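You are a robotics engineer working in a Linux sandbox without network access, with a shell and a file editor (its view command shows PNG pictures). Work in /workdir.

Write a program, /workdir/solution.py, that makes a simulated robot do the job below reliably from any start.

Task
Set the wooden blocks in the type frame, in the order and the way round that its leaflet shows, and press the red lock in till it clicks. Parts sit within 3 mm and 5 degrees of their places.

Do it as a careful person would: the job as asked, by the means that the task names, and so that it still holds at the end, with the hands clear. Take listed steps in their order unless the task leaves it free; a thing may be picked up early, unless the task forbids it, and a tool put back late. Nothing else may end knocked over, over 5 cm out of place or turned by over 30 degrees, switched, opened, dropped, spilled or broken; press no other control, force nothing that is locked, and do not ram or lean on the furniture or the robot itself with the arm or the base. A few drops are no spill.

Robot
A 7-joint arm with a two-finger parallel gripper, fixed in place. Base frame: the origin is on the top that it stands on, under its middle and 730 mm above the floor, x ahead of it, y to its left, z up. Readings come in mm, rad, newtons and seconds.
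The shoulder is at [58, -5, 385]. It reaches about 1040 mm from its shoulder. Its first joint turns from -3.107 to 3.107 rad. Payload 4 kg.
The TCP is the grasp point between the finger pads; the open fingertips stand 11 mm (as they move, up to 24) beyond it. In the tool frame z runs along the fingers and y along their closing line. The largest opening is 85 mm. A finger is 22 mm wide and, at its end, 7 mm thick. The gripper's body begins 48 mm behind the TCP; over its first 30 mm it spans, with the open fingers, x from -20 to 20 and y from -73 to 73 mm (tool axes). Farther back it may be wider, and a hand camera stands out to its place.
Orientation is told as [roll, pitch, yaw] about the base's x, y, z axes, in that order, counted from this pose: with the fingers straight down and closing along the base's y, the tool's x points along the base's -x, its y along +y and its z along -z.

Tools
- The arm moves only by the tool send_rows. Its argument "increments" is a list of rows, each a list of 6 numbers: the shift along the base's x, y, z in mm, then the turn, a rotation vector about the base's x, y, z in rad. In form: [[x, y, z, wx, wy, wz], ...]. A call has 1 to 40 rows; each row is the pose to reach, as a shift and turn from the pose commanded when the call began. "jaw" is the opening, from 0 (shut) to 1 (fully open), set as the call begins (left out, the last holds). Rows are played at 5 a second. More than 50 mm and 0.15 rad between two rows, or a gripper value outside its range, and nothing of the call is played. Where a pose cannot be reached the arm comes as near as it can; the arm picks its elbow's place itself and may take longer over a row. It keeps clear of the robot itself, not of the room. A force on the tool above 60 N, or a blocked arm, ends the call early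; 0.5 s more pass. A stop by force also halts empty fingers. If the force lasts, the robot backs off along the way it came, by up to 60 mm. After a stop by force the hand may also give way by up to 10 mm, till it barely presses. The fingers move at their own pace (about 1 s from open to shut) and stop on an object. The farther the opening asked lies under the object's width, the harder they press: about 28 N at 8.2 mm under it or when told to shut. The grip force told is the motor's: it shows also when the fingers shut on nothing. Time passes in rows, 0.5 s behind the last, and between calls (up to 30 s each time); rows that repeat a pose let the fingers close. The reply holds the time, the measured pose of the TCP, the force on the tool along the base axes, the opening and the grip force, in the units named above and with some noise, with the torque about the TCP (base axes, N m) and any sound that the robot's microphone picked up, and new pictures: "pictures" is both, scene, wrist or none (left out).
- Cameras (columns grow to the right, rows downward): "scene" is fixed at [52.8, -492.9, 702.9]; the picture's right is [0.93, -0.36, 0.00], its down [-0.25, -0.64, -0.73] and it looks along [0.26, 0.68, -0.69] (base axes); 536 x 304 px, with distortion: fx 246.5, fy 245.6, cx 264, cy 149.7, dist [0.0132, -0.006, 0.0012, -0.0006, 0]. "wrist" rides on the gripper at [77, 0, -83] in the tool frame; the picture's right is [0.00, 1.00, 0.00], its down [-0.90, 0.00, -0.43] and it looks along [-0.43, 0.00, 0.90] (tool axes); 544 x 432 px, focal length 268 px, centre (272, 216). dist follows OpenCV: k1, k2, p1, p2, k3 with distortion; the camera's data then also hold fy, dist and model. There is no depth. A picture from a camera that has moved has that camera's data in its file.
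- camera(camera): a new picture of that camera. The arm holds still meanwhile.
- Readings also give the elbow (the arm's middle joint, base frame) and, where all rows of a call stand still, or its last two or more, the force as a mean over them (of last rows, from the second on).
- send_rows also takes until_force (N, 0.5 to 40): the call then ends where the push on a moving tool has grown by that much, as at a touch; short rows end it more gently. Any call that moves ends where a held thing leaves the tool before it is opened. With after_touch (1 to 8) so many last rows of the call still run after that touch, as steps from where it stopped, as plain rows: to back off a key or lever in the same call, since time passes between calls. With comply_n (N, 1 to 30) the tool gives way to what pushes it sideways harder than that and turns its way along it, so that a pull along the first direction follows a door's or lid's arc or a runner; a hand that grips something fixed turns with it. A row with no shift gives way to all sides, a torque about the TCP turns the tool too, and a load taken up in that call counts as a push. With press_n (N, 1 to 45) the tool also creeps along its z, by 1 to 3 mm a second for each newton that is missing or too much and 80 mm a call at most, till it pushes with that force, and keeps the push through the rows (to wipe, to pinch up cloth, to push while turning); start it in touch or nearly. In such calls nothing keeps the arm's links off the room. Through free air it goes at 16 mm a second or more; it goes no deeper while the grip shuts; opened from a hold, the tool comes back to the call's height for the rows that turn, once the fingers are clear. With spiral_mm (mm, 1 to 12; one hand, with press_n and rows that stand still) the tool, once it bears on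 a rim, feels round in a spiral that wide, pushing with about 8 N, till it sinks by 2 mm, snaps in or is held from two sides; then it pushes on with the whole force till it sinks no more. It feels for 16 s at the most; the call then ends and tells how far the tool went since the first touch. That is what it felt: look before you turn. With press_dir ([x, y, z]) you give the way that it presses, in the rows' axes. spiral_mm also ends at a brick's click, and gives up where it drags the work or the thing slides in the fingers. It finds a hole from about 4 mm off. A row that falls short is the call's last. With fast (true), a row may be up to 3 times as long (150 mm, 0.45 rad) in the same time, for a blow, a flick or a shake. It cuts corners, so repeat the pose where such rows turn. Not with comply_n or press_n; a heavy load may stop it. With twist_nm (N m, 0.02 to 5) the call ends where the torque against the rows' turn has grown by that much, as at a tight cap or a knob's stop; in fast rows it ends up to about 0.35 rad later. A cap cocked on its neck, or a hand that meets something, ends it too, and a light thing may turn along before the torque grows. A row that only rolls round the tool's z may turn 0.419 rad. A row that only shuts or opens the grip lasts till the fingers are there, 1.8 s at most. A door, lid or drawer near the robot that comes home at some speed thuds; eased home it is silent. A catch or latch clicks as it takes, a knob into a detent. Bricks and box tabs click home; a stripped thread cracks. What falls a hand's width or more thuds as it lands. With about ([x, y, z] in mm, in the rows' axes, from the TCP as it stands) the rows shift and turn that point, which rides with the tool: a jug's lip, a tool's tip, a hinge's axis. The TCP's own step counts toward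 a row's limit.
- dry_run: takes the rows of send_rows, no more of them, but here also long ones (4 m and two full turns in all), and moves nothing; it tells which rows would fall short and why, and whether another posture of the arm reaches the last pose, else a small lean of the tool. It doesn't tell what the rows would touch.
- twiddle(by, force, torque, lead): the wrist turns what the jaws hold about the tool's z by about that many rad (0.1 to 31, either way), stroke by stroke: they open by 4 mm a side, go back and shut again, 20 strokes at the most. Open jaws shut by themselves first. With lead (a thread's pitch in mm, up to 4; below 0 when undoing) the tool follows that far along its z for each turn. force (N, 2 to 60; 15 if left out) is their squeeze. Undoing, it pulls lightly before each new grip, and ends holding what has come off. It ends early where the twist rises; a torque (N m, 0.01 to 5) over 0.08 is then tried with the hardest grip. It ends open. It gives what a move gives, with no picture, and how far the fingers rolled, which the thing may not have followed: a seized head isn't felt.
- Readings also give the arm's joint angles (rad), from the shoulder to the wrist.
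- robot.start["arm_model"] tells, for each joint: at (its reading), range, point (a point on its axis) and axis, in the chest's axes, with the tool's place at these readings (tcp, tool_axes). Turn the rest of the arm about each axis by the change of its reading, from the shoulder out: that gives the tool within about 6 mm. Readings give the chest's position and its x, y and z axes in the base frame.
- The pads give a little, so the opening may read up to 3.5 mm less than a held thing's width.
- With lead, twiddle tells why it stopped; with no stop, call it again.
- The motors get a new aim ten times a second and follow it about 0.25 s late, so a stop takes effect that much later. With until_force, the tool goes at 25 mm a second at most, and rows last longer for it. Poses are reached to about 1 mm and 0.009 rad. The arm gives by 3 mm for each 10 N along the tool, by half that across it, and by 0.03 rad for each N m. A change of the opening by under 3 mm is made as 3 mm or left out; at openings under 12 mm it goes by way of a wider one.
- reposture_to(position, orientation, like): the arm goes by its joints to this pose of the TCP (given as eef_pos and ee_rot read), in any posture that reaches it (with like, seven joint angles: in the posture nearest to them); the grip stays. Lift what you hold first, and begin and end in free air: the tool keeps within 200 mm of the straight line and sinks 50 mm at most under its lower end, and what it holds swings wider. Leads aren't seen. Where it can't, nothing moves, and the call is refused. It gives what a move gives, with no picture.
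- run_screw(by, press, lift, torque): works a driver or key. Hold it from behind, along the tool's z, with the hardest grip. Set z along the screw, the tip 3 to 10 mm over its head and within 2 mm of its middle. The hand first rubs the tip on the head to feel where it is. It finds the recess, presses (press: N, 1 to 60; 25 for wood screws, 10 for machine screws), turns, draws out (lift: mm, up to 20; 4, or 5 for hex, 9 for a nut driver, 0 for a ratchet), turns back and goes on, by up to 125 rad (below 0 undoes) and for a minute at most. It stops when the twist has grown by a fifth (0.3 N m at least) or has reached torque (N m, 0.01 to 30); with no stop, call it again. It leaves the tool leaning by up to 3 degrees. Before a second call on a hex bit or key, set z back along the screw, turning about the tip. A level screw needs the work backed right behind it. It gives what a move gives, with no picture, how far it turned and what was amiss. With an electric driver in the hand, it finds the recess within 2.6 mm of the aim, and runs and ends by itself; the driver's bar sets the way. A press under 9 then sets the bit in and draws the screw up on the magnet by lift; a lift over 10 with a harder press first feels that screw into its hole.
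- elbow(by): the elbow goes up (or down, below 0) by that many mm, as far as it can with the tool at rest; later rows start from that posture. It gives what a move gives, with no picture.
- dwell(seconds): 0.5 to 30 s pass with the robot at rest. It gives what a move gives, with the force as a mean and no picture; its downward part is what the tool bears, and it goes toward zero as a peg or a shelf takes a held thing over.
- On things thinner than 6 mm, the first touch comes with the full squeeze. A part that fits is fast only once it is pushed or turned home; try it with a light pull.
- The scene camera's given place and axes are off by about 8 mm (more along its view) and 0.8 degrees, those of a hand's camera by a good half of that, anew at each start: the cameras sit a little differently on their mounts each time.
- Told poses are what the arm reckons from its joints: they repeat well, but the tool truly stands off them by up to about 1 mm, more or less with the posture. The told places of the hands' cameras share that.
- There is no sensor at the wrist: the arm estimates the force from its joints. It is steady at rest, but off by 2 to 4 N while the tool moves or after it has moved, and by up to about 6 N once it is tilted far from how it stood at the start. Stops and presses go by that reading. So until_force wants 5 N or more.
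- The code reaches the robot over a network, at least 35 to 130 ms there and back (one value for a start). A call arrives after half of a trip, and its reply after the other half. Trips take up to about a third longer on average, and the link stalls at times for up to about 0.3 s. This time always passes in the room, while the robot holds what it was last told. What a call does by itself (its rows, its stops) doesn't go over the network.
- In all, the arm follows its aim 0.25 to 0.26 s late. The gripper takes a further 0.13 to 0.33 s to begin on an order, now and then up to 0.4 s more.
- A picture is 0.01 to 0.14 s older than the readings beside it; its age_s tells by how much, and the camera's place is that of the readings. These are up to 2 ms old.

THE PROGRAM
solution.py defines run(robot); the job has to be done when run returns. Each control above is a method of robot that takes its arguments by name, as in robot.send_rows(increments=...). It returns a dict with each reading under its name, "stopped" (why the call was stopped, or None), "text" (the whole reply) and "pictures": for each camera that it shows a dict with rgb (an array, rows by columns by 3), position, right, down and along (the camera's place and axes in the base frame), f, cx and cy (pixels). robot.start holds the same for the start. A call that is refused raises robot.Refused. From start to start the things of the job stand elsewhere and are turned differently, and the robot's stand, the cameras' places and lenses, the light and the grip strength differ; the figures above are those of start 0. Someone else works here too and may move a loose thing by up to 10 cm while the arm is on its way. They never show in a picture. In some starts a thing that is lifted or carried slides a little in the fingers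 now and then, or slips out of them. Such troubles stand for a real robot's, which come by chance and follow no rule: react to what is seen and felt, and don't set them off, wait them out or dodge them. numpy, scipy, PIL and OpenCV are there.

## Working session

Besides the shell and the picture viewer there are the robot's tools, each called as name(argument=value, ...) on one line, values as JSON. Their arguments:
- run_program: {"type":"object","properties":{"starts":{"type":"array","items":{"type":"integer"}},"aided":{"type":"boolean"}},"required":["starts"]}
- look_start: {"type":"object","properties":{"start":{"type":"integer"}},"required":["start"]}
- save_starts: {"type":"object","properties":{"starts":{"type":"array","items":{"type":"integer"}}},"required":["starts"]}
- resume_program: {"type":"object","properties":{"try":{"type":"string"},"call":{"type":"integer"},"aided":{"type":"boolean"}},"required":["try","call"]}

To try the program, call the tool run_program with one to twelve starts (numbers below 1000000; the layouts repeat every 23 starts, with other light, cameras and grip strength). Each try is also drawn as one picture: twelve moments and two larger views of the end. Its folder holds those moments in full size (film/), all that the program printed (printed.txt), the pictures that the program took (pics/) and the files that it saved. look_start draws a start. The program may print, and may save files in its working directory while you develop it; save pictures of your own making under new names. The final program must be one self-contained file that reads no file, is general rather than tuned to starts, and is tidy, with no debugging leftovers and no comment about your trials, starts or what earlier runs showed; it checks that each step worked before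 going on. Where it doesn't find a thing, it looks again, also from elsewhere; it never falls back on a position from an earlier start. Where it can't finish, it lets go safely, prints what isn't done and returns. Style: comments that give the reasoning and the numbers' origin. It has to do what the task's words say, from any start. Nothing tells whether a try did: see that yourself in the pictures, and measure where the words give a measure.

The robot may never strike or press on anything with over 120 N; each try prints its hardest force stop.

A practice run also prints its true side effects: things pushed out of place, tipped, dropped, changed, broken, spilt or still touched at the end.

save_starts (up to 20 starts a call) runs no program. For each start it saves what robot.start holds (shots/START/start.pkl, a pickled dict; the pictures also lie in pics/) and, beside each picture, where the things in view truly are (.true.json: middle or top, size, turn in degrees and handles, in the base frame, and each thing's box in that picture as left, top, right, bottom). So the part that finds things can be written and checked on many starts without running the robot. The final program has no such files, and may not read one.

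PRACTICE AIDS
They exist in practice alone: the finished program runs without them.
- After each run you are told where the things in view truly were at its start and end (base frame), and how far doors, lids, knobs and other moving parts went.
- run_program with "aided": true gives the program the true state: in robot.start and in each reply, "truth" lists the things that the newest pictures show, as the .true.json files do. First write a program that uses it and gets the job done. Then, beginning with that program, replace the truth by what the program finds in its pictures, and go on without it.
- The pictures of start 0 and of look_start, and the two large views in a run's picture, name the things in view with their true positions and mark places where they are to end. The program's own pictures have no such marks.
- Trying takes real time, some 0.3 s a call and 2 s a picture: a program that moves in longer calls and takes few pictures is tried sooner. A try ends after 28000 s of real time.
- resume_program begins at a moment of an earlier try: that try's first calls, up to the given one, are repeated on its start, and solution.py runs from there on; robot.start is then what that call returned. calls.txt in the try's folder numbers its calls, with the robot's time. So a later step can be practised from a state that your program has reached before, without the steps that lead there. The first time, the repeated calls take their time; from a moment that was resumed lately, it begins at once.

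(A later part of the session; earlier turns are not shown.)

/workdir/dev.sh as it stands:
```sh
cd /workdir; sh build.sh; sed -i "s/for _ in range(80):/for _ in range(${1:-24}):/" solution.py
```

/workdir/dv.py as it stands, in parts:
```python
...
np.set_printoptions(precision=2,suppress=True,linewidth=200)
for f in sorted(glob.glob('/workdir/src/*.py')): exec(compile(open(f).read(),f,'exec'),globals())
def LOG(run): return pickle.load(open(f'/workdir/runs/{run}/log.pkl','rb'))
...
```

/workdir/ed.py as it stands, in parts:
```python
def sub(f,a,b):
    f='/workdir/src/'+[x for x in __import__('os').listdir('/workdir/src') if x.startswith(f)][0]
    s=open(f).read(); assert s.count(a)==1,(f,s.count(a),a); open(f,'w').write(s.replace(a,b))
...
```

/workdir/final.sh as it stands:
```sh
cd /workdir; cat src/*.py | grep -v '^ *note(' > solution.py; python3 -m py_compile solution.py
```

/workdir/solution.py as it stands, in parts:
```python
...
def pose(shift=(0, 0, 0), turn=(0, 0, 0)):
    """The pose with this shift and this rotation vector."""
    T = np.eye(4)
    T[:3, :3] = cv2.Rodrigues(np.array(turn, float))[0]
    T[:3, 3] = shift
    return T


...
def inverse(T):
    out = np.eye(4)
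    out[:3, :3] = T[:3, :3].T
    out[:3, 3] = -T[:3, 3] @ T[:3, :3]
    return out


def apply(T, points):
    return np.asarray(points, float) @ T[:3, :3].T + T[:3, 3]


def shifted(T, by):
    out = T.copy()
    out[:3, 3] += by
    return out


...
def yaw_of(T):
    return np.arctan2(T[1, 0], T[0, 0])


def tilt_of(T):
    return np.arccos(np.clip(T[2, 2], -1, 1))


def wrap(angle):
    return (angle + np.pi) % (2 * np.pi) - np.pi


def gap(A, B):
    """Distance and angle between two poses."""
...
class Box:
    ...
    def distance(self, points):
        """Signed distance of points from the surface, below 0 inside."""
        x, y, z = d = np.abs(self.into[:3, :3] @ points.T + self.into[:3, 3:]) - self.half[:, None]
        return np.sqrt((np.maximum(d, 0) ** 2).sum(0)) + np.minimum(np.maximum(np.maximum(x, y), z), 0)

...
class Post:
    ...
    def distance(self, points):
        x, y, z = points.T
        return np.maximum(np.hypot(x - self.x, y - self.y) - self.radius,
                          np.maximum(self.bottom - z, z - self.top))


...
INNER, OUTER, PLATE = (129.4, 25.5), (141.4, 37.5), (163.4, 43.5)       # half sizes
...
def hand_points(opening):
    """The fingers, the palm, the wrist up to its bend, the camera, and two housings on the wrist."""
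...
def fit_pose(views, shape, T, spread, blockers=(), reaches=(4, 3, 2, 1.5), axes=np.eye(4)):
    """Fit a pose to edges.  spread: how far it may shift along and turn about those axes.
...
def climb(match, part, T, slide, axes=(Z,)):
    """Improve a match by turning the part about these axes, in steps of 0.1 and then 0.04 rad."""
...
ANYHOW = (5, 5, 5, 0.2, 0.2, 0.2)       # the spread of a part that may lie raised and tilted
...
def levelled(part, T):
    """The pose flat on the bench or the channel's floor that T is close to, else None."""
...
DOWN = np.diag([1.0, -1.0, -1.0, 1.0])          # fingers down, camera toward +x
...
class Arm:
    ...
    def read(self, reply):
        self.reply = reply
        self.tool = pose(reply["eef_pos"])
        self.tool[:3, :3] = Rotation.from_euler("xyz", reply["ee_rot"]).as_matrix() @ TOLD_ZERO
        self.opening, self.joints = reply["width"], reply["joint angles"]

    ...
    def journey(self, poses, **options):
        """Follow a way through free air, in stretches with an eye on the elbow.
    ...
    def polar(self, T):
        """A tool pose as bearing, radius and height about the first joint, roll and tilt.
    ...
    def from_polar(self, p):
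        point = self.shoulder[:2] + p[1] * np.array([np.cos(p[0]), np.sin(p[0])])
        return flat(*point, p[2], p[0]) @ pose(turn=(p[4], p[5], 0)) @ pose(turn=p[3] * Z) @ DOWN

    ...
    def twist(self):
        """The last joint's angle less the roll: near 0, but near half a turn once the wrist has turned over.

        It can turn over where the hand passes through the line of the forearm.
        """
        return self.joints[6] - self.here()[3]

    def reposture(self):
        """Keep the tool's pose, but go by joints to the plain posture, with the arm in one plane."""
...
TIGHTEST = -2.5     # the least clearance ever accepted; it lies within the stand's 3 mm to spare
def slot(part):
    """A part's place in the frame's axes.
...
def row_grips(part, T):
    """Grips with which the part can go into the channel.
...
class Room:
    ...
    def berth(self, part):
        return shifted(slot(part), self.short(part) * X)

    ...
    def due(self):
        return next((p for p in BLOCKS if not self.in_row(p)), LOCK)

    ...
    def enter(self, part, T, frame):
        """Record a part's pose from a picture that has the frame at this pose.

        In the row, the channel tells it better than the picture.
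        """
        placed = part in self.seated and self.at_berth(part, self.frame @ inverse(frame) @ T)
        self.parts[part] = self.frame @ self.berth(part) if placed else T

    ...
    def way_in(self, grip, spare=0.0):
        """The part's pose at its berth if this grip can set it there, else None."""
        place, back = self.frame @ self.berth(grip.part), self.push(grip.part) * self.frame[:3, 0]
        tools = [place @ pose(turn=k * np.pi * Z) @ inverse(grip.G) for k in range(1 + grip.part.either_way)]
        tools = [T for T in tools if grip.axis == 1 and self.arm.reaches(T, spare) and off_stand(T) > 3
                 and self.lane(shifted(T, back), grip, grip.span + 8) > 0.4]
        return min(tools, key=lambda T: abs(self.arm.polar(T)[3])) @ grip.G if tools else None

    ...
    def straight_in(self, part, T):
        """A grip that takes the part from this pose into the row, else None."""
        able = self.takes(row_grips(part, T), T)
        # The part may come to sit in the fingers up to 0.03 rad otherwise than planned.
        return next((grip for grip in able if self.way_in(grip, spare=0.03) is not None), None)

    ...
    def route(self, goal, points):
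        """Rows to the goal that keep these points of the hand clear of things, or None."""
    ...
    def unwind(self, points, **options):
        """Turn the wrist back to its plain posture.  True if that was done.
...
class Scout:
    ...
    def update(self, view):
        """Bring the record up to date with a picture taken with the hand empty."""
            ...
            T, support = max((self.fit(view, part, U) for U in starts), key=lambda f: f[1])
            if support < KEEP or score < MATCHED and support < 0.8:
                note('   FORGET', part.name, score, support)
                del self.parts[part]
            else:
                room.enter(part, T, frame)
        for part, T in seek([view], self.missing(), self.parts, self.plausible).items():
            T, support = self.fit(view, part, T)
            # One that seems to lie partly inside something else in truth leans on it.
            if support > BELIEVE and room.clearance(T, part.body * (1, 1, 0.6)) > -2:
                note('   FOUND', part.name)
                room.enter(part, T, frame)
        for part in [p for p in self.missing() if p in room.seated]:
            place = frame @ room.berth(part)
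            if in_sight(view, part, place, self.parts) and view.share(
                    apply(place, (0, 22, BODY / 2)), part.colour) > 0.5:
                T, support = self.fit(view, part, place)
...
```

```bash
cd /workdir; sed -n 291,540p src/f_job.py; cat shim.py | head -30; cat build.sh
```

```text
    def __init__(self, robot):
        self.arm = Arm(robot)
        self.room = Room(self.arm)
        self.scout = Scout(robot, self.arm, self.room)
        self.parts = self.room.parts
        self.last_seen = {}                     # where to begin a search for each part
        self.held = None                        # the grip, while a part is in the hand
        self.doubts = dict.fromkeys(PARTS, 0)   # how often in a row each part couldn't be taken
        self.locked = False

    def holding(self):
        """Whether the part is still in the fingers; if it isn't, note where it was lost."""
        # The pads give up to 3.5 mm; on nothing the fingers shut by the full 10 asked.
        if self.held and not -5 < self.arm.opening - self.held.span < 2:
            note('LOST', self.held.part.name)
            self.last_seen[self.held.part] = (self.arm.tool @ self.held.G)[:3, 3] * (1, 1, 0)
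            self.let_go(8)
        return self.held is not None

    def let_go(self, spare):
        """Open the fingers and lift them off."""
        arm, grip = self.arm, self.held
        self.held = None
        arm.grip(max(grip.span, arm.opening) + spare)
        arm.straight(raised(arm.aim, grip.part, grip.G))

    def doubt(self, part):
        """The fingers can't get at a part where it is believed to lie: measure it afresh."""
        self.doubts[part] += 1
        if self.doubts[part] > 4:
            raise Stuck(f"the fingers can't get at the {part.name}")
        self.scout.examine(self.parts.pop(part)[:3, 3])

    def take(self, grip):
        """Pick a part up.  False if it wasn't where it was believed to be, or didn't come."""
        arm, room, part = self.arm, self.room, grip.part
        believed = self.parts[part]
        planned = room.lane(believed @ inverse(grip.loose), grip, grip.opening)
        note('TAKE', part.name, 'axis', grip.axis, 'cost %.1f' % grip.cost, 'room %.1f' % planned, grip.opening, grip.G[:3, 3])
        if not room.go(raised(believed @ inverse(grip.loose), part, grip.G), grip.opening):
            return False
        # A wrist that has turned over is better put right while the hand is empty.
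        if abs(arm.twist()) > 2 and tilt_of(arm.aim @ DOWN) < 0.2 and room.unwind(hand_points(grip.opening)):
            return False
        view = self.scout.look()
        self.scout.update(view)
        if part in self.parts and tilt_of(self.parts[part]) < 0.01 and not room.on_frame(part):
            self.scout.recognise(view, part)
        # If it has been moved by more than the open fingers allow for, the grip is planned anew.
        if part not in self.parts or np.any(np.greater(gap(self.parts[part], believed), (6, 0.1))):
            return False
        tool = self.parts[part] @ inverse(grip.loose)
        if room.lane(tool, grip, grip.opening) < min(0.5, planned - 1):
            return False
        top = raised(tool, part, grip.G)
        arm.straight(blend(top, tool, 0.4))
        # Touches count from 6 to 8 N, as the force reads up to 4 N wrong while the tool moves.
        if not arm.feel(tool, 3, 8):
            arm.straight(top)
            self.doubt(part)
            return False
        self.held, self.doubts[part] = grip, 0
        room.seated.pop(part, None)
        arm.grip(grip.span - 10)                # the full squeeze comes at 8.2 under the width
        # The fingers have centred the part between them.
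        grip.G = shifted(grip.G, (apply(inverse(arm.tool), self.parts.pop(part)[:3, 3])
                                  - grip.loose[:3, 3]) * (1, 0, 1))
        if self.holding():
            arm.straight(raised(arm.aim, part, grip.G), step=12)
        return self.holding()

    def carry(self, place):
        """Bring the held part over a pose.  False if it is lost or the way is barred."""
        grip = self.held
        arrived = self.room.travel(grip.above(place), grip.load())
        return self.holding() and arrived

    def check_grip(self, view):
        """Measure how the held part sits in the fingers.  False if the picture doesn't tell.

        One picture tells height and pitch to a millimetre and two degrees only, less well than
        the bench did at the pick.  So they are changed only if the edges then fit clearly better.
        """
        grip, tool = self.held, self.arm.tool
        best = (tool @ grip.G, -1)
        for slides, spread in (([0], (2, 2, 0.05, 1e-3, 1e-3, 1e-3)),
                               (range(0, 19, 3), (2, 2, 2, 1e-3, 1e-3, 1e-3)),
                               (range(0, 19, 3), (4, 4, 3, 0.2, 0.2, 0.03))):
            if best[1] < 0.7:
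                fits = [fit_pose([view], grip.part, shifted(tool @ grip.G, -slide * Z), spread)
                        for slide in slides]
                best = max(best, *fits, key=lambda f: f[1] + 0.15 * (f is best))
        note('in hand %.2f' % best[1], (best[0] - tool @ grip.G)[:3, 3], turn_of(best[0] @ inverse(tool @ grip.G)) * 1e3)
        if best[1] < KEEP:
            return False
        # A part can't climb toward the palm; if it seems to, its distance is misjudged.
        G, eye = inverse(tool) @ best[0], apply(inverse(tool), view.eye)
        climbed = max(0, grip.G[2, 3] - G[2, 3])
        grip.G = shifted(G, (G[:3, 3] - eye) * climbed / (G[2, 3] - eye[2]))
        return True

    def set_down(self):
        """Leave the held part on the bench, where it is better to take."""
        arm, grip = self.arm, self.held
        places = self.room.ways_down(grip, arm.tool @ grip.G, [UPRIGHT, *ON_EDGE, FACE_DOWN])
        for place in itertools.islice(places, 20):
            note('SET DOWN', grip.part.name, place[:3, 3], place[2, :3])
            if self.carry(place):
                self.check_grip(self.scout.look())
                arm.feel(shifted(place @ inverse(grip.G), -3 * Z), 2.5, 6)
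                if self.holding():
                    self.parts[grip.part] = place
                    self.let_go(14)
            if not self.held:
                return
        raise Stuck(f"there is no free way to set the {grip.part.name} down")

    def set_in(self, place):
        """Lower the held part into the channel and slide it to its place, if it will go."""
        arm, room, grip = self.arm, self.room, self.held
        part, berth = grip.part, inverse(room.frame) @ place
        entry = ENTRY + room.push(part)
        if not self.carry(room.frame @ shifted(berth, entry * X)):
            return
        view = self.scout.look()
        if not self.check_grip(view) or room.way_in(grip) is None:
            return
        # The frame is fitted in the same picture as the part, so the errors of arm and camera cancel.
        frame = self.scout.frame_in(view, [part.box(arm.tool @ grip.G)])

        def at(along, across, up):
            """The tool pose that holds the part so far from its berth."""
            return frame @ shifted(berth, (along, across, up)) @ inverse(grip.G)

        def where():
            return (inverse(frame) @ arm.tool @ grip.G - berth)[:3, 3]

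        # Whatever stops the part lower than this lies under the rim, so it has entered.
        entered = RIM - FLOOR - 2.5
        above = (PIN_TOP if part is LOCK else RIM) - FLOOR + 3
        arm.feel(at(entry, 0, above), 4, 8)
        if part is LOCK and self.holding() and where()[2] < above + 1.5:
            # The lock nudges the row out of its way, and then seeks the pin with its hole.
            arm.feel(at(0, 0, above), 1.5, 8)
            arm.feel(at(0, 0, 0), 1.5, 6)
            note('down', where())
            if self.holding() and where()[2] > entered:
                arm.spiral(3, 9)
                note('spiral', where())
        elif part is not LOCK:
            # The channel is 1 mm wider than the blocks, so steps of 0.7 can't miss it.
            for across in (0, 0.7, -0.7, 1.4, -1.4, 2.1, -2.1):
                if self.holding() and entered < where()[2] < above + 1.5:
                    arm.follow([at(entry, across, above)])
                    arm.feel(at(entry, across, -2), 1.5, 6)
                    note('down', across, where())
            if self.holding() and where()[2] < entered:
                arm.feel(at(0, where()[1], where()[2] + 0.7), 1.5, 8)
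                note('slid', where())
        if self.holding() and where()[2] < entered:
            room.seat(part)
            self.let_go(8)
            if part is LOCK:
                self.press_lock()
            self.scout.update(self.scout.look())
            if part is BLOCKS[-1]:
                self.scout.proofread()
        elif self.holding():
            arm.straight(raised(arm.aim, part, grip.G), step=12)

    def press_lock(self):
        """Press the lock home with the shut fingertips."""
        arm = self.arm
        arm.grip(0)
        tips = apply(arm.aim, [(x, 0, tip_reach(0)) for x in np.linspace(-FINGER, FINGER, 9)])
        tip = tips[tips[:, 2] < tips[:, 2].min() + 1].mean(axis=0)
        # 1.5 mm toward the frame's end, so that the fingers can't bear on the last block.
        home = shifted(arm.aim, apply(self.room.frame @ slot(LOCK), (1.5, 0, BODY / 2)) - tip)
        # It clicks at about 17 N, under which the arm gives by 5 mm.
        for force in (30, 40):
            arm.straight(shifted(home, 12 * Z), step=12)
            arm.feel(shifted(home, -14 * Z), 1, force)
            note('pressed', arm.tool[2, 3] - home[2, 3], arm.reply.get('heard'))
            # Till then it stands a good millimetre higher, should the click not be heard.
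            self.locked = "snap" in arm.reply["text"] or -3 < arm.tool[2, 3] - home[2, 3] < 0.8
            if self.locked:
                break
        arm.straight(shifted(home, 30 * Z), step=12)
        arm.grip(LENGTH + 14)

    def advance(self):
        """Do the next thing that brings the part that is due nearer to its place."""
        room = self.room
        part = room.in_the_way() or room.due()
        if part not in self.parts:
            return self.scout.search(part, self.last_seen.get(part, room.frame[:3, 3]))
        grip = room.plan(part)
        # A part that is hemmed in is freed by moving a neighbour.
        for other in room.neighbours(part):
            grip = grip or room.plan(other)
        # Risks are taken only with a part whose place has been measured afresh.
        if grip is None and self.doubts[part]:
            grip = room.plan(part, daring=True)
        if grip is None:
            return self.doubt(part)
        if not self.take(grip):
            return
        # Two tries at the row; a part that isn't due or won't go in is left on the bench.
        for _ in range(2):
            place = room.way_in(grip) if self.held and grip.part is room.due() else None
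            if place is not None:
                self.set_in(place)
        if self.holding():
            self.set_down()

    def work(self):
        self.scout.survey()
        for _ in range(80):                     # ten attempts a part
            self.last_seen.update({part: T[:3, 3] for part, T in self.parts.items()})
            self.advance()
            if self.locked:
                return
        raise Stuck("too many attempts failed")

    def withdraw(self):
        """Set down what is still held, by feel, and lift the hand clear."""
        arm = self.arm
        if self.holding():
            arm.feel(shifted(arm.aim, -(self.held.part.lowest(arm.aim @ self.held.G) + 3) * Z), 2.5, 6)
            self.let_go(8)
        if arm.aim[2, 3] < 100:
            arm.bumps = 0
            self.room.go(shifted(arm.aim, 50 * Z), 85)


def run(robot):
    job = Job(robot)
    try:
        job.work()
    except (Stuck, robot.Refused) as why:
        loose = ", ".join(part.name for part in BLOCKS if not job.room.in_row(part))
        print(f"Not done: {why}.  The lock is not pressed in; blocks not set: {loose or 'none'}.")
    finally:
        job.withdraw()


# ---- development shim (not part of the final program)
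import pickle as _pk, traceback as _tb
np.set_printoptions(precision=2,suppress=True,linewidth=200)
_out=open('notes.txt','w')
def note(*a): print(*[np.round(x,2) if isinstance(x,(float,tuple)) else x for x in a],file=_out,flush=True)
class _Spy:
    def __init__(s, r): s._r=r; s.start=r.start; s.Refused=r.Refused; s.log=[('start',{},r.start)]
    def __getattr__(s, n):
        f=getattr(s._r,n)
        def g(**k):
            _S[len(s.log)-1]=_snap(); out=f(**k); s.log.append((n,k,out))
            extra=[l for l in out['text'].split('\n') if l.split(':')[0] not in ('clock','eef_pos','ee_rot','force','mean force','wrist_torque','width','grasp_force','joint angles','elbow','chest position','chest axes',"joints allow a turn about the tool's z of",'stops so far')]
            if n=='send_rows': note('   #%d t=%.0f'%(len(s.log)-1,out['clock']),len(k['increments']),{a:np.round(b,2).tolist() for a,b in k.items() if a!='increments'} or '',out['eef_pos'],'F',out['force'],'w',out['width'],[e[:130] for e in extra] or '')
            else: note('   #%d'%(len(s.log)-1),n,*([] if n in ('camera','dry_run') else ['t=%.0f'%out['clock'],out.get('eef_pos'),out.get('elbow'),[e[:130] for e in extra]]))
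            return out
        return g
_S={}; _jobs=[]; _init=Job.__init__
def _i2(s,r): _jobs.append(s); _init(s,r)
Job.__init__=_i2
def _snap():
    j=_jobs[0]; return dict(frame=j.room.frame,leaflet=j.room.leaflet,mount=j.arm.mount,aim=j.arm.aim,parts={p.name:T for p,T in j.parts.items()},seated={p.name:x for p,x in j.room.seated.items()},held=j.held and (j.held.part.name,j.held.G))
_run=run
def run(robot):
    spy=_Spy(robot)
    try: _run(spy)
    except Exception: print(_tb.format_exc())
    finally: _pk.dump(spy.log,open('log.pkl','wb')); _S[len(spy.log)-1]=_snap(); _pk.dump(_S,open('states.pkl','wb'))
DROP=0; TILT=0; SEED=2; LOCKOFF=0; ROW=0
cd /workdir; cat src/*.py shim.py > solution.py; python3 -m py_compile solution.py
```

```bash
cd /workdir; for f in src/*.py; do grep -v '^ *note(' $f | awk -v f=$f 'length>104{print f":"NR": "length": "$0}'; done; python3 t46.py 038 2>&1 | tail -20; grep -c 'LOST\|leant on' runs/038_*/notes.txt; grep -h 'LOST\|leant on' runs/038_*/notes.txt | head
```

```text
src/c_parts.py:234: 105:             T, support = fit_pose(views, part, climb(match, part, T, 10, (Z, X, Y))[1], ANYHOW, blockers)
src/c_parts.py:273: 108:         return mount, poses, {v: shifted(v.told @ mount, by) for v, by in zip(views, triples[len(things):])}
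src/d_arm.py:109: 106:         return np.array([bearing, np.hypot(x, y), T[2, 3], yaw_of(pose(turn=-tilt) @ upright), *tilt[:2]])
src/d_arm.py:128: 108:             turn = abs(d[0] + d[3]) + abs(d[3]) * max(np.hypot(*a[4:]), np.hypot(*b[4:])) + np.hypot(*d[4:])
src/d_arm.py:134: 109:         """The last joint's angle less the roll: near 0, but near half a turn once the wrist has turned over.
src/d_arm.py:162: 109:         lean = np.arccos(z / d) - np.arctan2(self.fore * np.sin(bend), self.upper + self.fore * np.cos(bend))
src/d_arm.py:170: 110:         slack = min(self.bend_limit - bend, bend - 0.3, self.wrist_limit - np.arccos(np.clip(hand[2], -1, 1)))
src/e_plan.py:163: 107:         self.parts.update({p: self.frame @ self.berth(p) for p in (*self.parts, part) if p in self.seated})
src/e_plan.py:181: 106:         return np.all(np.abs(apply(inverse(self.frame), self.parts[part][:3, 3])[:2]) < np.add(PLATE, 12))
src/e_plan.py:234: 105:                 rated.append((grip.cost + np.interp(room, (TIGHTEST, 1, 4), (90, 9, 0)) + awkward, grip))
src/e_plan.py:244: 109:         tools = [place @ pose(turn=k * np.pi * Z) @ inverse(grip.G) for k in range(1 + grip.part.either_way)]
src/e_plan.py:251: 106:         spots = apply(self.frame, [(x, y, 0) for x in range(-320, 321, 20) for y in range(-180, 181, 20)])
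src/e_plan.py:253: 107:         low, high = (np.min([thing.distance(spots + z * Z) for thing in things], axis=0) for z in (5, 150))
src/e_plan.py:290: 105:         if part is self.due() and all(self.way_in(g, 0.03) is None for g in row_grips(part, slot(part))):
src/e_plan.py:350: 107:         spots = [arm.from_polar([bearing, 280, 140, roll, 0, 0]) for bearing in np.linspace(-1.5, 1.2, 10)]
src/e_plan.py:368: 111:         if self.leaflet is not None and abs(arm.twist()) > 1.3 and abs(arm.polar(goal)[3] + arm.twist()) > 2.7:
src/f_job.py:249: 105:             self.room.enter(part, T if levelled(part, T) is None else levelled(part, T), self.room.frame)
src/f_job.py:319: 109:         if abs(arm.twist()) > 2 and tilt_of(arm.aim @ DOWN) < 0.2 and room.unwind(hand_points(grip.opening)):
1803 [ 24.63  80.6  120.36 136.73]
runs/038_start207/notes.txt:2
runs/038_start208/notes.txt:0
runs/038_start209/notes.txt:0
runs/038_start210/notes.txt:0
runs/038_start211/notes.txt:0
runs/038_start212/notes.txt:2
runs/038_start213/notes.txt:0
runs/038_start214/notes.txt:2
runs/038_start215/notes.txt:1
runs/038_start216/notes.txt:0
runs/038_start217/notes.txt:0
runs/038_start218/notes.txt:1
LOST drop
LOST lock
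LOST drop
LOST leaf
LOST P
LOST P
LOST I
LOST R
```

```bash
cd /workdir; cat ed.py; cat > tmp/tidy1.py <<'EOF'
import sys; sys.path.insert(0,'/workdir')
from ed import sub
sub('c','''            T, support = fit_pose(views, part, climb(match, part, T, 10, (Z, X, Y))[1], ANYHOW, blockers)
''','''            _, T = climb(match, part, T, 10, (Z, X, Y))
            T, support = fit_pose(views, part, T, ANYHOW, blockers)
''')
sub('c','''        return mount, poses, {v: shifted(v.told @ mount, by) for v, by in zip(views, triples[len(things):])}
''','''        cameras = {v: shifted(v.told @ mount, by) for v, by in zip(views, triples[len(things):])}
        return mount, poses, cameras
''')
sub('d','''        return np.array([bearing, np.hypot(x, y), T[2, 3], yaw_of(pose(turn=-tilt) @ upright), *tilt[:2]])
''','''        roll = yaw_of(pose(turn=-tilt) @ upright)
        return np.array([bearing, np.hypot(x, y), T[2, 3], roll, *tilt[:2]])
''')
sub('d','''            turn = abs(d[0] + d[3]) + abs(d[3]) * max(np.hypot(*a[4:]), np.hypot(*b[4:])) + np.hypot(*d[4:])
''','''            tilt = max(np.hypot(*a[4:]), np.hypot(*b[4:]))
            turn = abs(d[0] + d[3]) + abs(d[3]) * tilt + np.hypot(*d[4:])
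''')
sub('d','''        """The last joint's angle less the roll: near 0, but near half a turn once the wrist has turned over.

        It can turn over where the hand passes through the line of the forearm.
''','''        """The last joint's angle less the roll.

        It is near 0, but near half a turn once the wrist has turned over, which it may
        where the hand passes through the line of the forearm.
''')
sub('d','''        lean = np.arccos(z / d) - np.arctan2(self.fore * np.sin(bend), self.upper + self.fore * np.cos(bend))
''','''        lean = np.arccos(z / d) - np.arctan2(np.sin(bend), self.upper / self.fore + np.cos(bend))
''')
sub('d','''        slack = min(self.bend_limit - bend, bend - 0.3, self.wrist_limit - np.arccos(np.clip(hand[2], -1, 1)))
''','''        slack = min(self.bend_limit - bend, bend - 0.3,
                    self.wrist_limit - np.arccos(np.clip(hand[2], -1, 1)))
''')
sub('e','''        self.parts.update({p: self.frame @ self.berth(p) for p in (*self.parts, part) if p in self.seated})
''','''        self.parts.update({p: self.frame @ self.berth(p)
                           for p in (*self.parts, part) if p in self.seated})
''')
sub('e','''        return np.all(np.abs(apply(inverse(self.frame), self.parts[part][:3, 3])[:2]) < np.add(PLATE, 12))
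''','''        middle = apply(inverse(self.frame), self.parts[part][:3, 3])
        return np.all(np.abs(middle[:2]) < np.add(PLATE, 12))
''')
sub('e','''                awkward = 2 * max(0, abs(self.arm.polar(tool)[3]) - 1.8) + 50 * strain
                rated.append((grip.cost + np.interp(room, (TIGHTEST, 1, 4), (90, 9, 0)) + awkward, grip))
''','''                tight = np.interp(room, (TIGHTEST, 1, 4), (90, 9, 0))
                awkward = 2 * max(0, abs(self.arm.polar(tool)[3]) - 1.8) + 50 * strain
                rated.append((grip.cost + tight + awkward, grip))
''')
sub('e','''        tools = [place @ pose(turn=k * np.pi * Z) @ inverse(grip.G) for k in range(1 + grip.part.either_way)]
''','''        tools = [place @ pose(turn=k * np.pi * Z) @ inverse(grip.G)
                 for k in range(1 + grip.part.either_way)]
''')
sub('e','''        spots = apply(self.frame, [(x, y, 0) for x in range(-320, 321, 20) for y in range(-180, 181, 20)])
''','''        spots = apply(self.frame, list(itertools.product(range(-320, 321, 20), range(-180, 181, 20), [0])))
''') if 0 else None
sub('e','''        spots = apply(self.frame, [(x, y, 0) for x in range(-320, 321, 20) for y in range(-180, 181, 20)])
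''','''        spots = apply(self.frame, [(x, y, 0) for x in range(-320, 321, 20)
                                   for y in range(-180, 181, 20)])
''')
sub('e','''        low, high = (np.min([thing.distance(spots + z * Z) for thing in things], axis=0) for z in (5, 150))
''','''        low, high = (np.min([t.distance(spots + z * Z) for t in things], axis=0) for z in (5, 150))
''')
sub('e','''        T = self.parts[part]
        grip = self.straight_in(part, T) if part is self.due() and T[2, 2] > 0.7 else None
        if grip:
            return grip
        if part is self.due() and all(self.way_in(g, 0.03) is None for g in row_grips(part, slot(part))):
''','''        T, due = self.parts[part], part is self.due()
        grip = self.straight_in(part, T) if due and T[2, 2] > 0.7 else None
        if grip:
            return grip
        if due and all(self.way_in(g, 0.03) is None for g in row_grips(part, slot(part))):
''')
sub('e','''        spots = [arm.from_polar([bearing, 280, 140, roll, 0, 0]) for bearing in np.linspace(-1.5, 1.2, 10)]
''','''        spots = [arm.from_polar([bearing, 280, 140, roll, 0, 0])
                 for bearing in np.linspace(-1.5, 1.2, 10)]
''')
sub('e','''            poses = self.route(spot, points)
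            if poses is not None and not arm.journey(poses, **options):
                return False
            if poses is not None and arm.reposture():
''','''            poses = self.route(spot, points)
            if poses is None:
                continue
            if not arm.journey(poses, **options):
                return False
            if arm.reposture():
''')
sub('e','''        if self.leaflet is not None and abs(arm.twist()) > 1.3 and abs(arm.polar(goal)[3] + arm.twist()) > 2.7:
            if not self.unwind(points, **options) and arm.reply["stopped"]:
                return False
''','''        runs_out = abs(arm.twist()) > 1.3 and abs(arm.polar(goal)[3] + arm.twist()) > 2.7
        if runs_out and self.leaflet is not None:
            if not self.unwind(points, **options) and arm.reply["stopped"]:
                return False
''')
sub('f','''            self.room.enter(part, T if levelled(part, T) is None else levelled(part, T), self.room.frame)
''','''            level = levelled(part, T)
            self.room.enter(part, T if level is None else level, self.room.frame)
''')
sub('f','''        if abs(arm.twist()) > 2 and tilt_of(arm.aim @ DOWN) < 0.2 and room.unwind(hand_points(grip.opening)):
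            return False
''','''        turned_over = abs(arm.twist()) > 2 and tilt_of(arm.aim @ DOWN) < 0.2
        if turned_over and room.unwind(hand_points(grip.opening)):
            return False
''')
EOF
python3 tmp/tidy1.py; sh final.sh; python3 lint.py; grep -n -B3 -A3 '^# ------' solution.py | grep -v '^--$' | head -80; python3 -m pycodestyle --max-line-length=104 solution.py 2>&1 | head; python3 -m pyflakes solution.py 2>&1 | head -3
```

```text
def sub(f,a,b):
    f='/workdir/src/'+[x for x in __import__('os').listdir('/workdir/src') if x.startswith(f)][0]
    s=open(f).read(); assert s.count(a)==1,(f,s.count(a),a); open(f,'w').write(s.replace(a,b))
def between(f,a,b,new):
    f='/workdir/src/'+[x for x in __import__('os').listdir('/workdir/src') if x.startswith(f)][0]
    s=open(f).read(); i=s.index(a); j=s.index(b,i) if b else len(s); open(f,'w').write(s[:i]+new+s[j:])
unused def wrap
unused local snap {'row'}
unused local edges {'eye'}
undefined set()
lines 1955 longest 104 ['note', 'truth']
19-import numpy as np
20-from scipy.spatial.transform import Rotation
21-
22:# ---------------------------------------------------------------- poses
23-
24-X, Y, Z = np.eye(3)
25-
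134-                          np.maximum(self.bottom - z, z - self.top))
135-
136-
137:# ---------------------------------------------------------------- the things of the job
138-# Sizes are those of the things themselves: outlines measured in calibrated hand-camera
139-# pictures, heights by touch.  A part's origin is its middle; x runs along the row
140-# toward the pin, y toward the top of the letter, z out of the printing face.
271-        return Box(T @ cls.SLOPE, (-212, -8, -175), (212, 299, 1))
272-
273-
274:# ---------------------------------------------------------------- the robot
275-
276-# Its stand, measured in its pictures, with 3 mm to spare: a plate that overhangs the bench,
277-# the foot under it, and the arm's column and the mast with its flange on it.
309-        loft(25, (50, 72, -47, 47, -138), (50, 72, -47, 47, -163)),
310-        loft(22, (-56, -56, -22, 22, -82), (-56, -56, -22, 22, -120))])
311-
312:# ---------------------------------------------------------------- pictures
313-
314-def sample(image, uv, how=cv2.INTER_LINEAR):
315-    """The image at a list or a grid of pixel positions."""
397-        return sample(self.grey, self.project(grid)), self.shows(grid, blockers)
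398-
399-
400:# ---------------------------------------------------------------- fitting a shape to its edges
401-
402-def find_edges(view, shape, T, reach, blockers=()):
403-    """Seek a shape's edges within reach pixels of where the pose T puts them.
476-    return np.array([shift, shift, 0.01, 1e-4, 1e-4, turn])
477-
478-
479:# ---------------------------------------------------------------- finding the frame
480-
481-def spot_frame(view):
482-    """The likeliest place of the frame in one picture, and a score up to 1.
565-            best = (score[row, column], T @ pose((xs[column], ys[row + across // 2], 0)))
566-    return best[0], snap(views, Leaflet, best[1], 50, 6)
567-
568:# ---------------------------------------------------------------- finding the parts
569-
570-def correlate(window, template):
571-    return cv2.matchTemplate(window, template, cv2.TM_CCORR)
805-    return max(rated, key=lambda r: r[0])
806-
807-
808:# ---------------------------------------------------------------- calibrating the camera
809-
810-def edges_alone(view, thing, T, slide):
811-    """A thing's edges as one view has them, within slide mm of the pose; None if it isn't there."""
852-        view.pose = cameras[view]
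853-    return mount, poses, np.mean(np.abs(rest) < 1) > BELIEVE
854-
855:# ---------------------------------------------------------------- the arm
856-
857-DOWN = np.diag([1.0, -1.0, -1.0, 1.0])          # fingers down, camera toward +x
858-TOLD_ZERO = np.diag([-1.0, 1.0, -1.0])          # the tool's axes at roll, pitch and yaw 0
1055-
1056-
1057-
1058:# ---------------------------------------------------------------- planning
1059-
1060-CARRY = 42.0        # height of a carried part's underside: 10 over the row, and no far fall
1061-ENTRY = 6.0         # a part goes down this far right of the row, then slides up to it
1440-        return self.travel(goal, hand_points(opening), jaw=opening / 85)
1441-
1442-
1443:# ---------------------------------------------------------------- looking
1444-
1445-HIGH, LOW = 290.0, 170.0        # heights to look from; at the first the fingers clear the leaflet
1446-# The stretch of bench on which the parts can lie, in the frame's axes.
1712-        raise Stuck(f"the {part.name} was not found")
1713-
1714-
python3.13: No module named pycodestyle
python3.13: No module named pyflakes
```

```bash
cd /workdir; grep -n 'wrap' shim.py dv.py rep.py t4*.py t5*.py | head -5; cat > tmp/tidy2.py <<'EOF'
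import sys,glob; sys.path.insert(0,'/workdir')
from ed import sub
sub('a','''def wrap(angle):
    return (angle + np.pi) % (2 * np.pi) - np.pi


''','')
sub('f',"One that seems to lie partly inside something else in truth leans on it.","One that seems to lie partly inside something else really leans on it.")
sub('f',"if it isn't, note where it was lost.","if it isn't, record where it was lost.")
for i,f in enumerate(sorted(glob.glob('/workdir/src/*.py'))):
    s=open(f).read().strip('\n')+'\n'
    open(f,'w').write(('\n\n' if i else '')+s)
EOF
python3 tmp/tidy2.py; echo 'def wrap(angle): return (angle + np.pi) % (2 * np.pi) - np.pi' > tmp/w.txt; tail -5 shim.py; sh final.sh; python3 lint.py; python3 - <<'EOF'
import re
s=open('/workdir/solution.py').read()
print(len(re.findall(r'\n\n\n\n',s)), [m.start() for m in re.finditer(r'[^\n]\n\n(def|class|@|# ---)',s)], len(re.findall(r' +\n',s)))
EOF
```

```text
t4.py:22:    print('    ',' '.join('%s %s'%(p.name,'--' if p not in Q else '?' if p.name not in tr else '%.1f,%.1f,%.0f'%(*(Q[p][:2,3]-tr[p.name]['centre'][:2]),np.degrees(wrap(yaw_of(Q[p])-np.radians(tr[p.name]['yaw']))))) for p in PARTS),flush=True)
t5.py:6:    print(s,'leaf %.2f'%ls,apply(inverse(F),LT[:3,3])[:2],'%.0f'%np.degrees(wrap(yaw_of(LT)-yaw_of(F))),tr and (apply(inverse(F),tr['centre'])[:2],tr['size'],np.degrees(wrap(np.radians(tr['yaw'])-yaw_of(F))),apply(inverse(LT),tr['centre'])[:2]))
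            _st.append(1); p=BLOCKS[1]; T=s.parts[p]; note('STEAL')
            if s.take(s.room.plan(p)):
                s.set_down(); s.parts[p]=T; s.room.seated[p]=0; s.last_seen[p]=T[:3,3]
        return _adv(s)
    Job.advance=_a
unused local snap {'row'}
unused local edges {'eye'}
undefined set()
lines 1953 longest 104 []
0 [894, 13047, 17364, 21102, 25954, 37651, 84911] 0
```

```bash
cd /workdir; cp -r src src_v9; cp solution.py sol_final2.py; sh dev.sh 80; grep -n '^DROP\|^STEAL' solution.py
```

```text
2006:DROP=0; TILT=0; SEED=2; LOCKOFF=0; ROW=0
2043:STEAL=0
```

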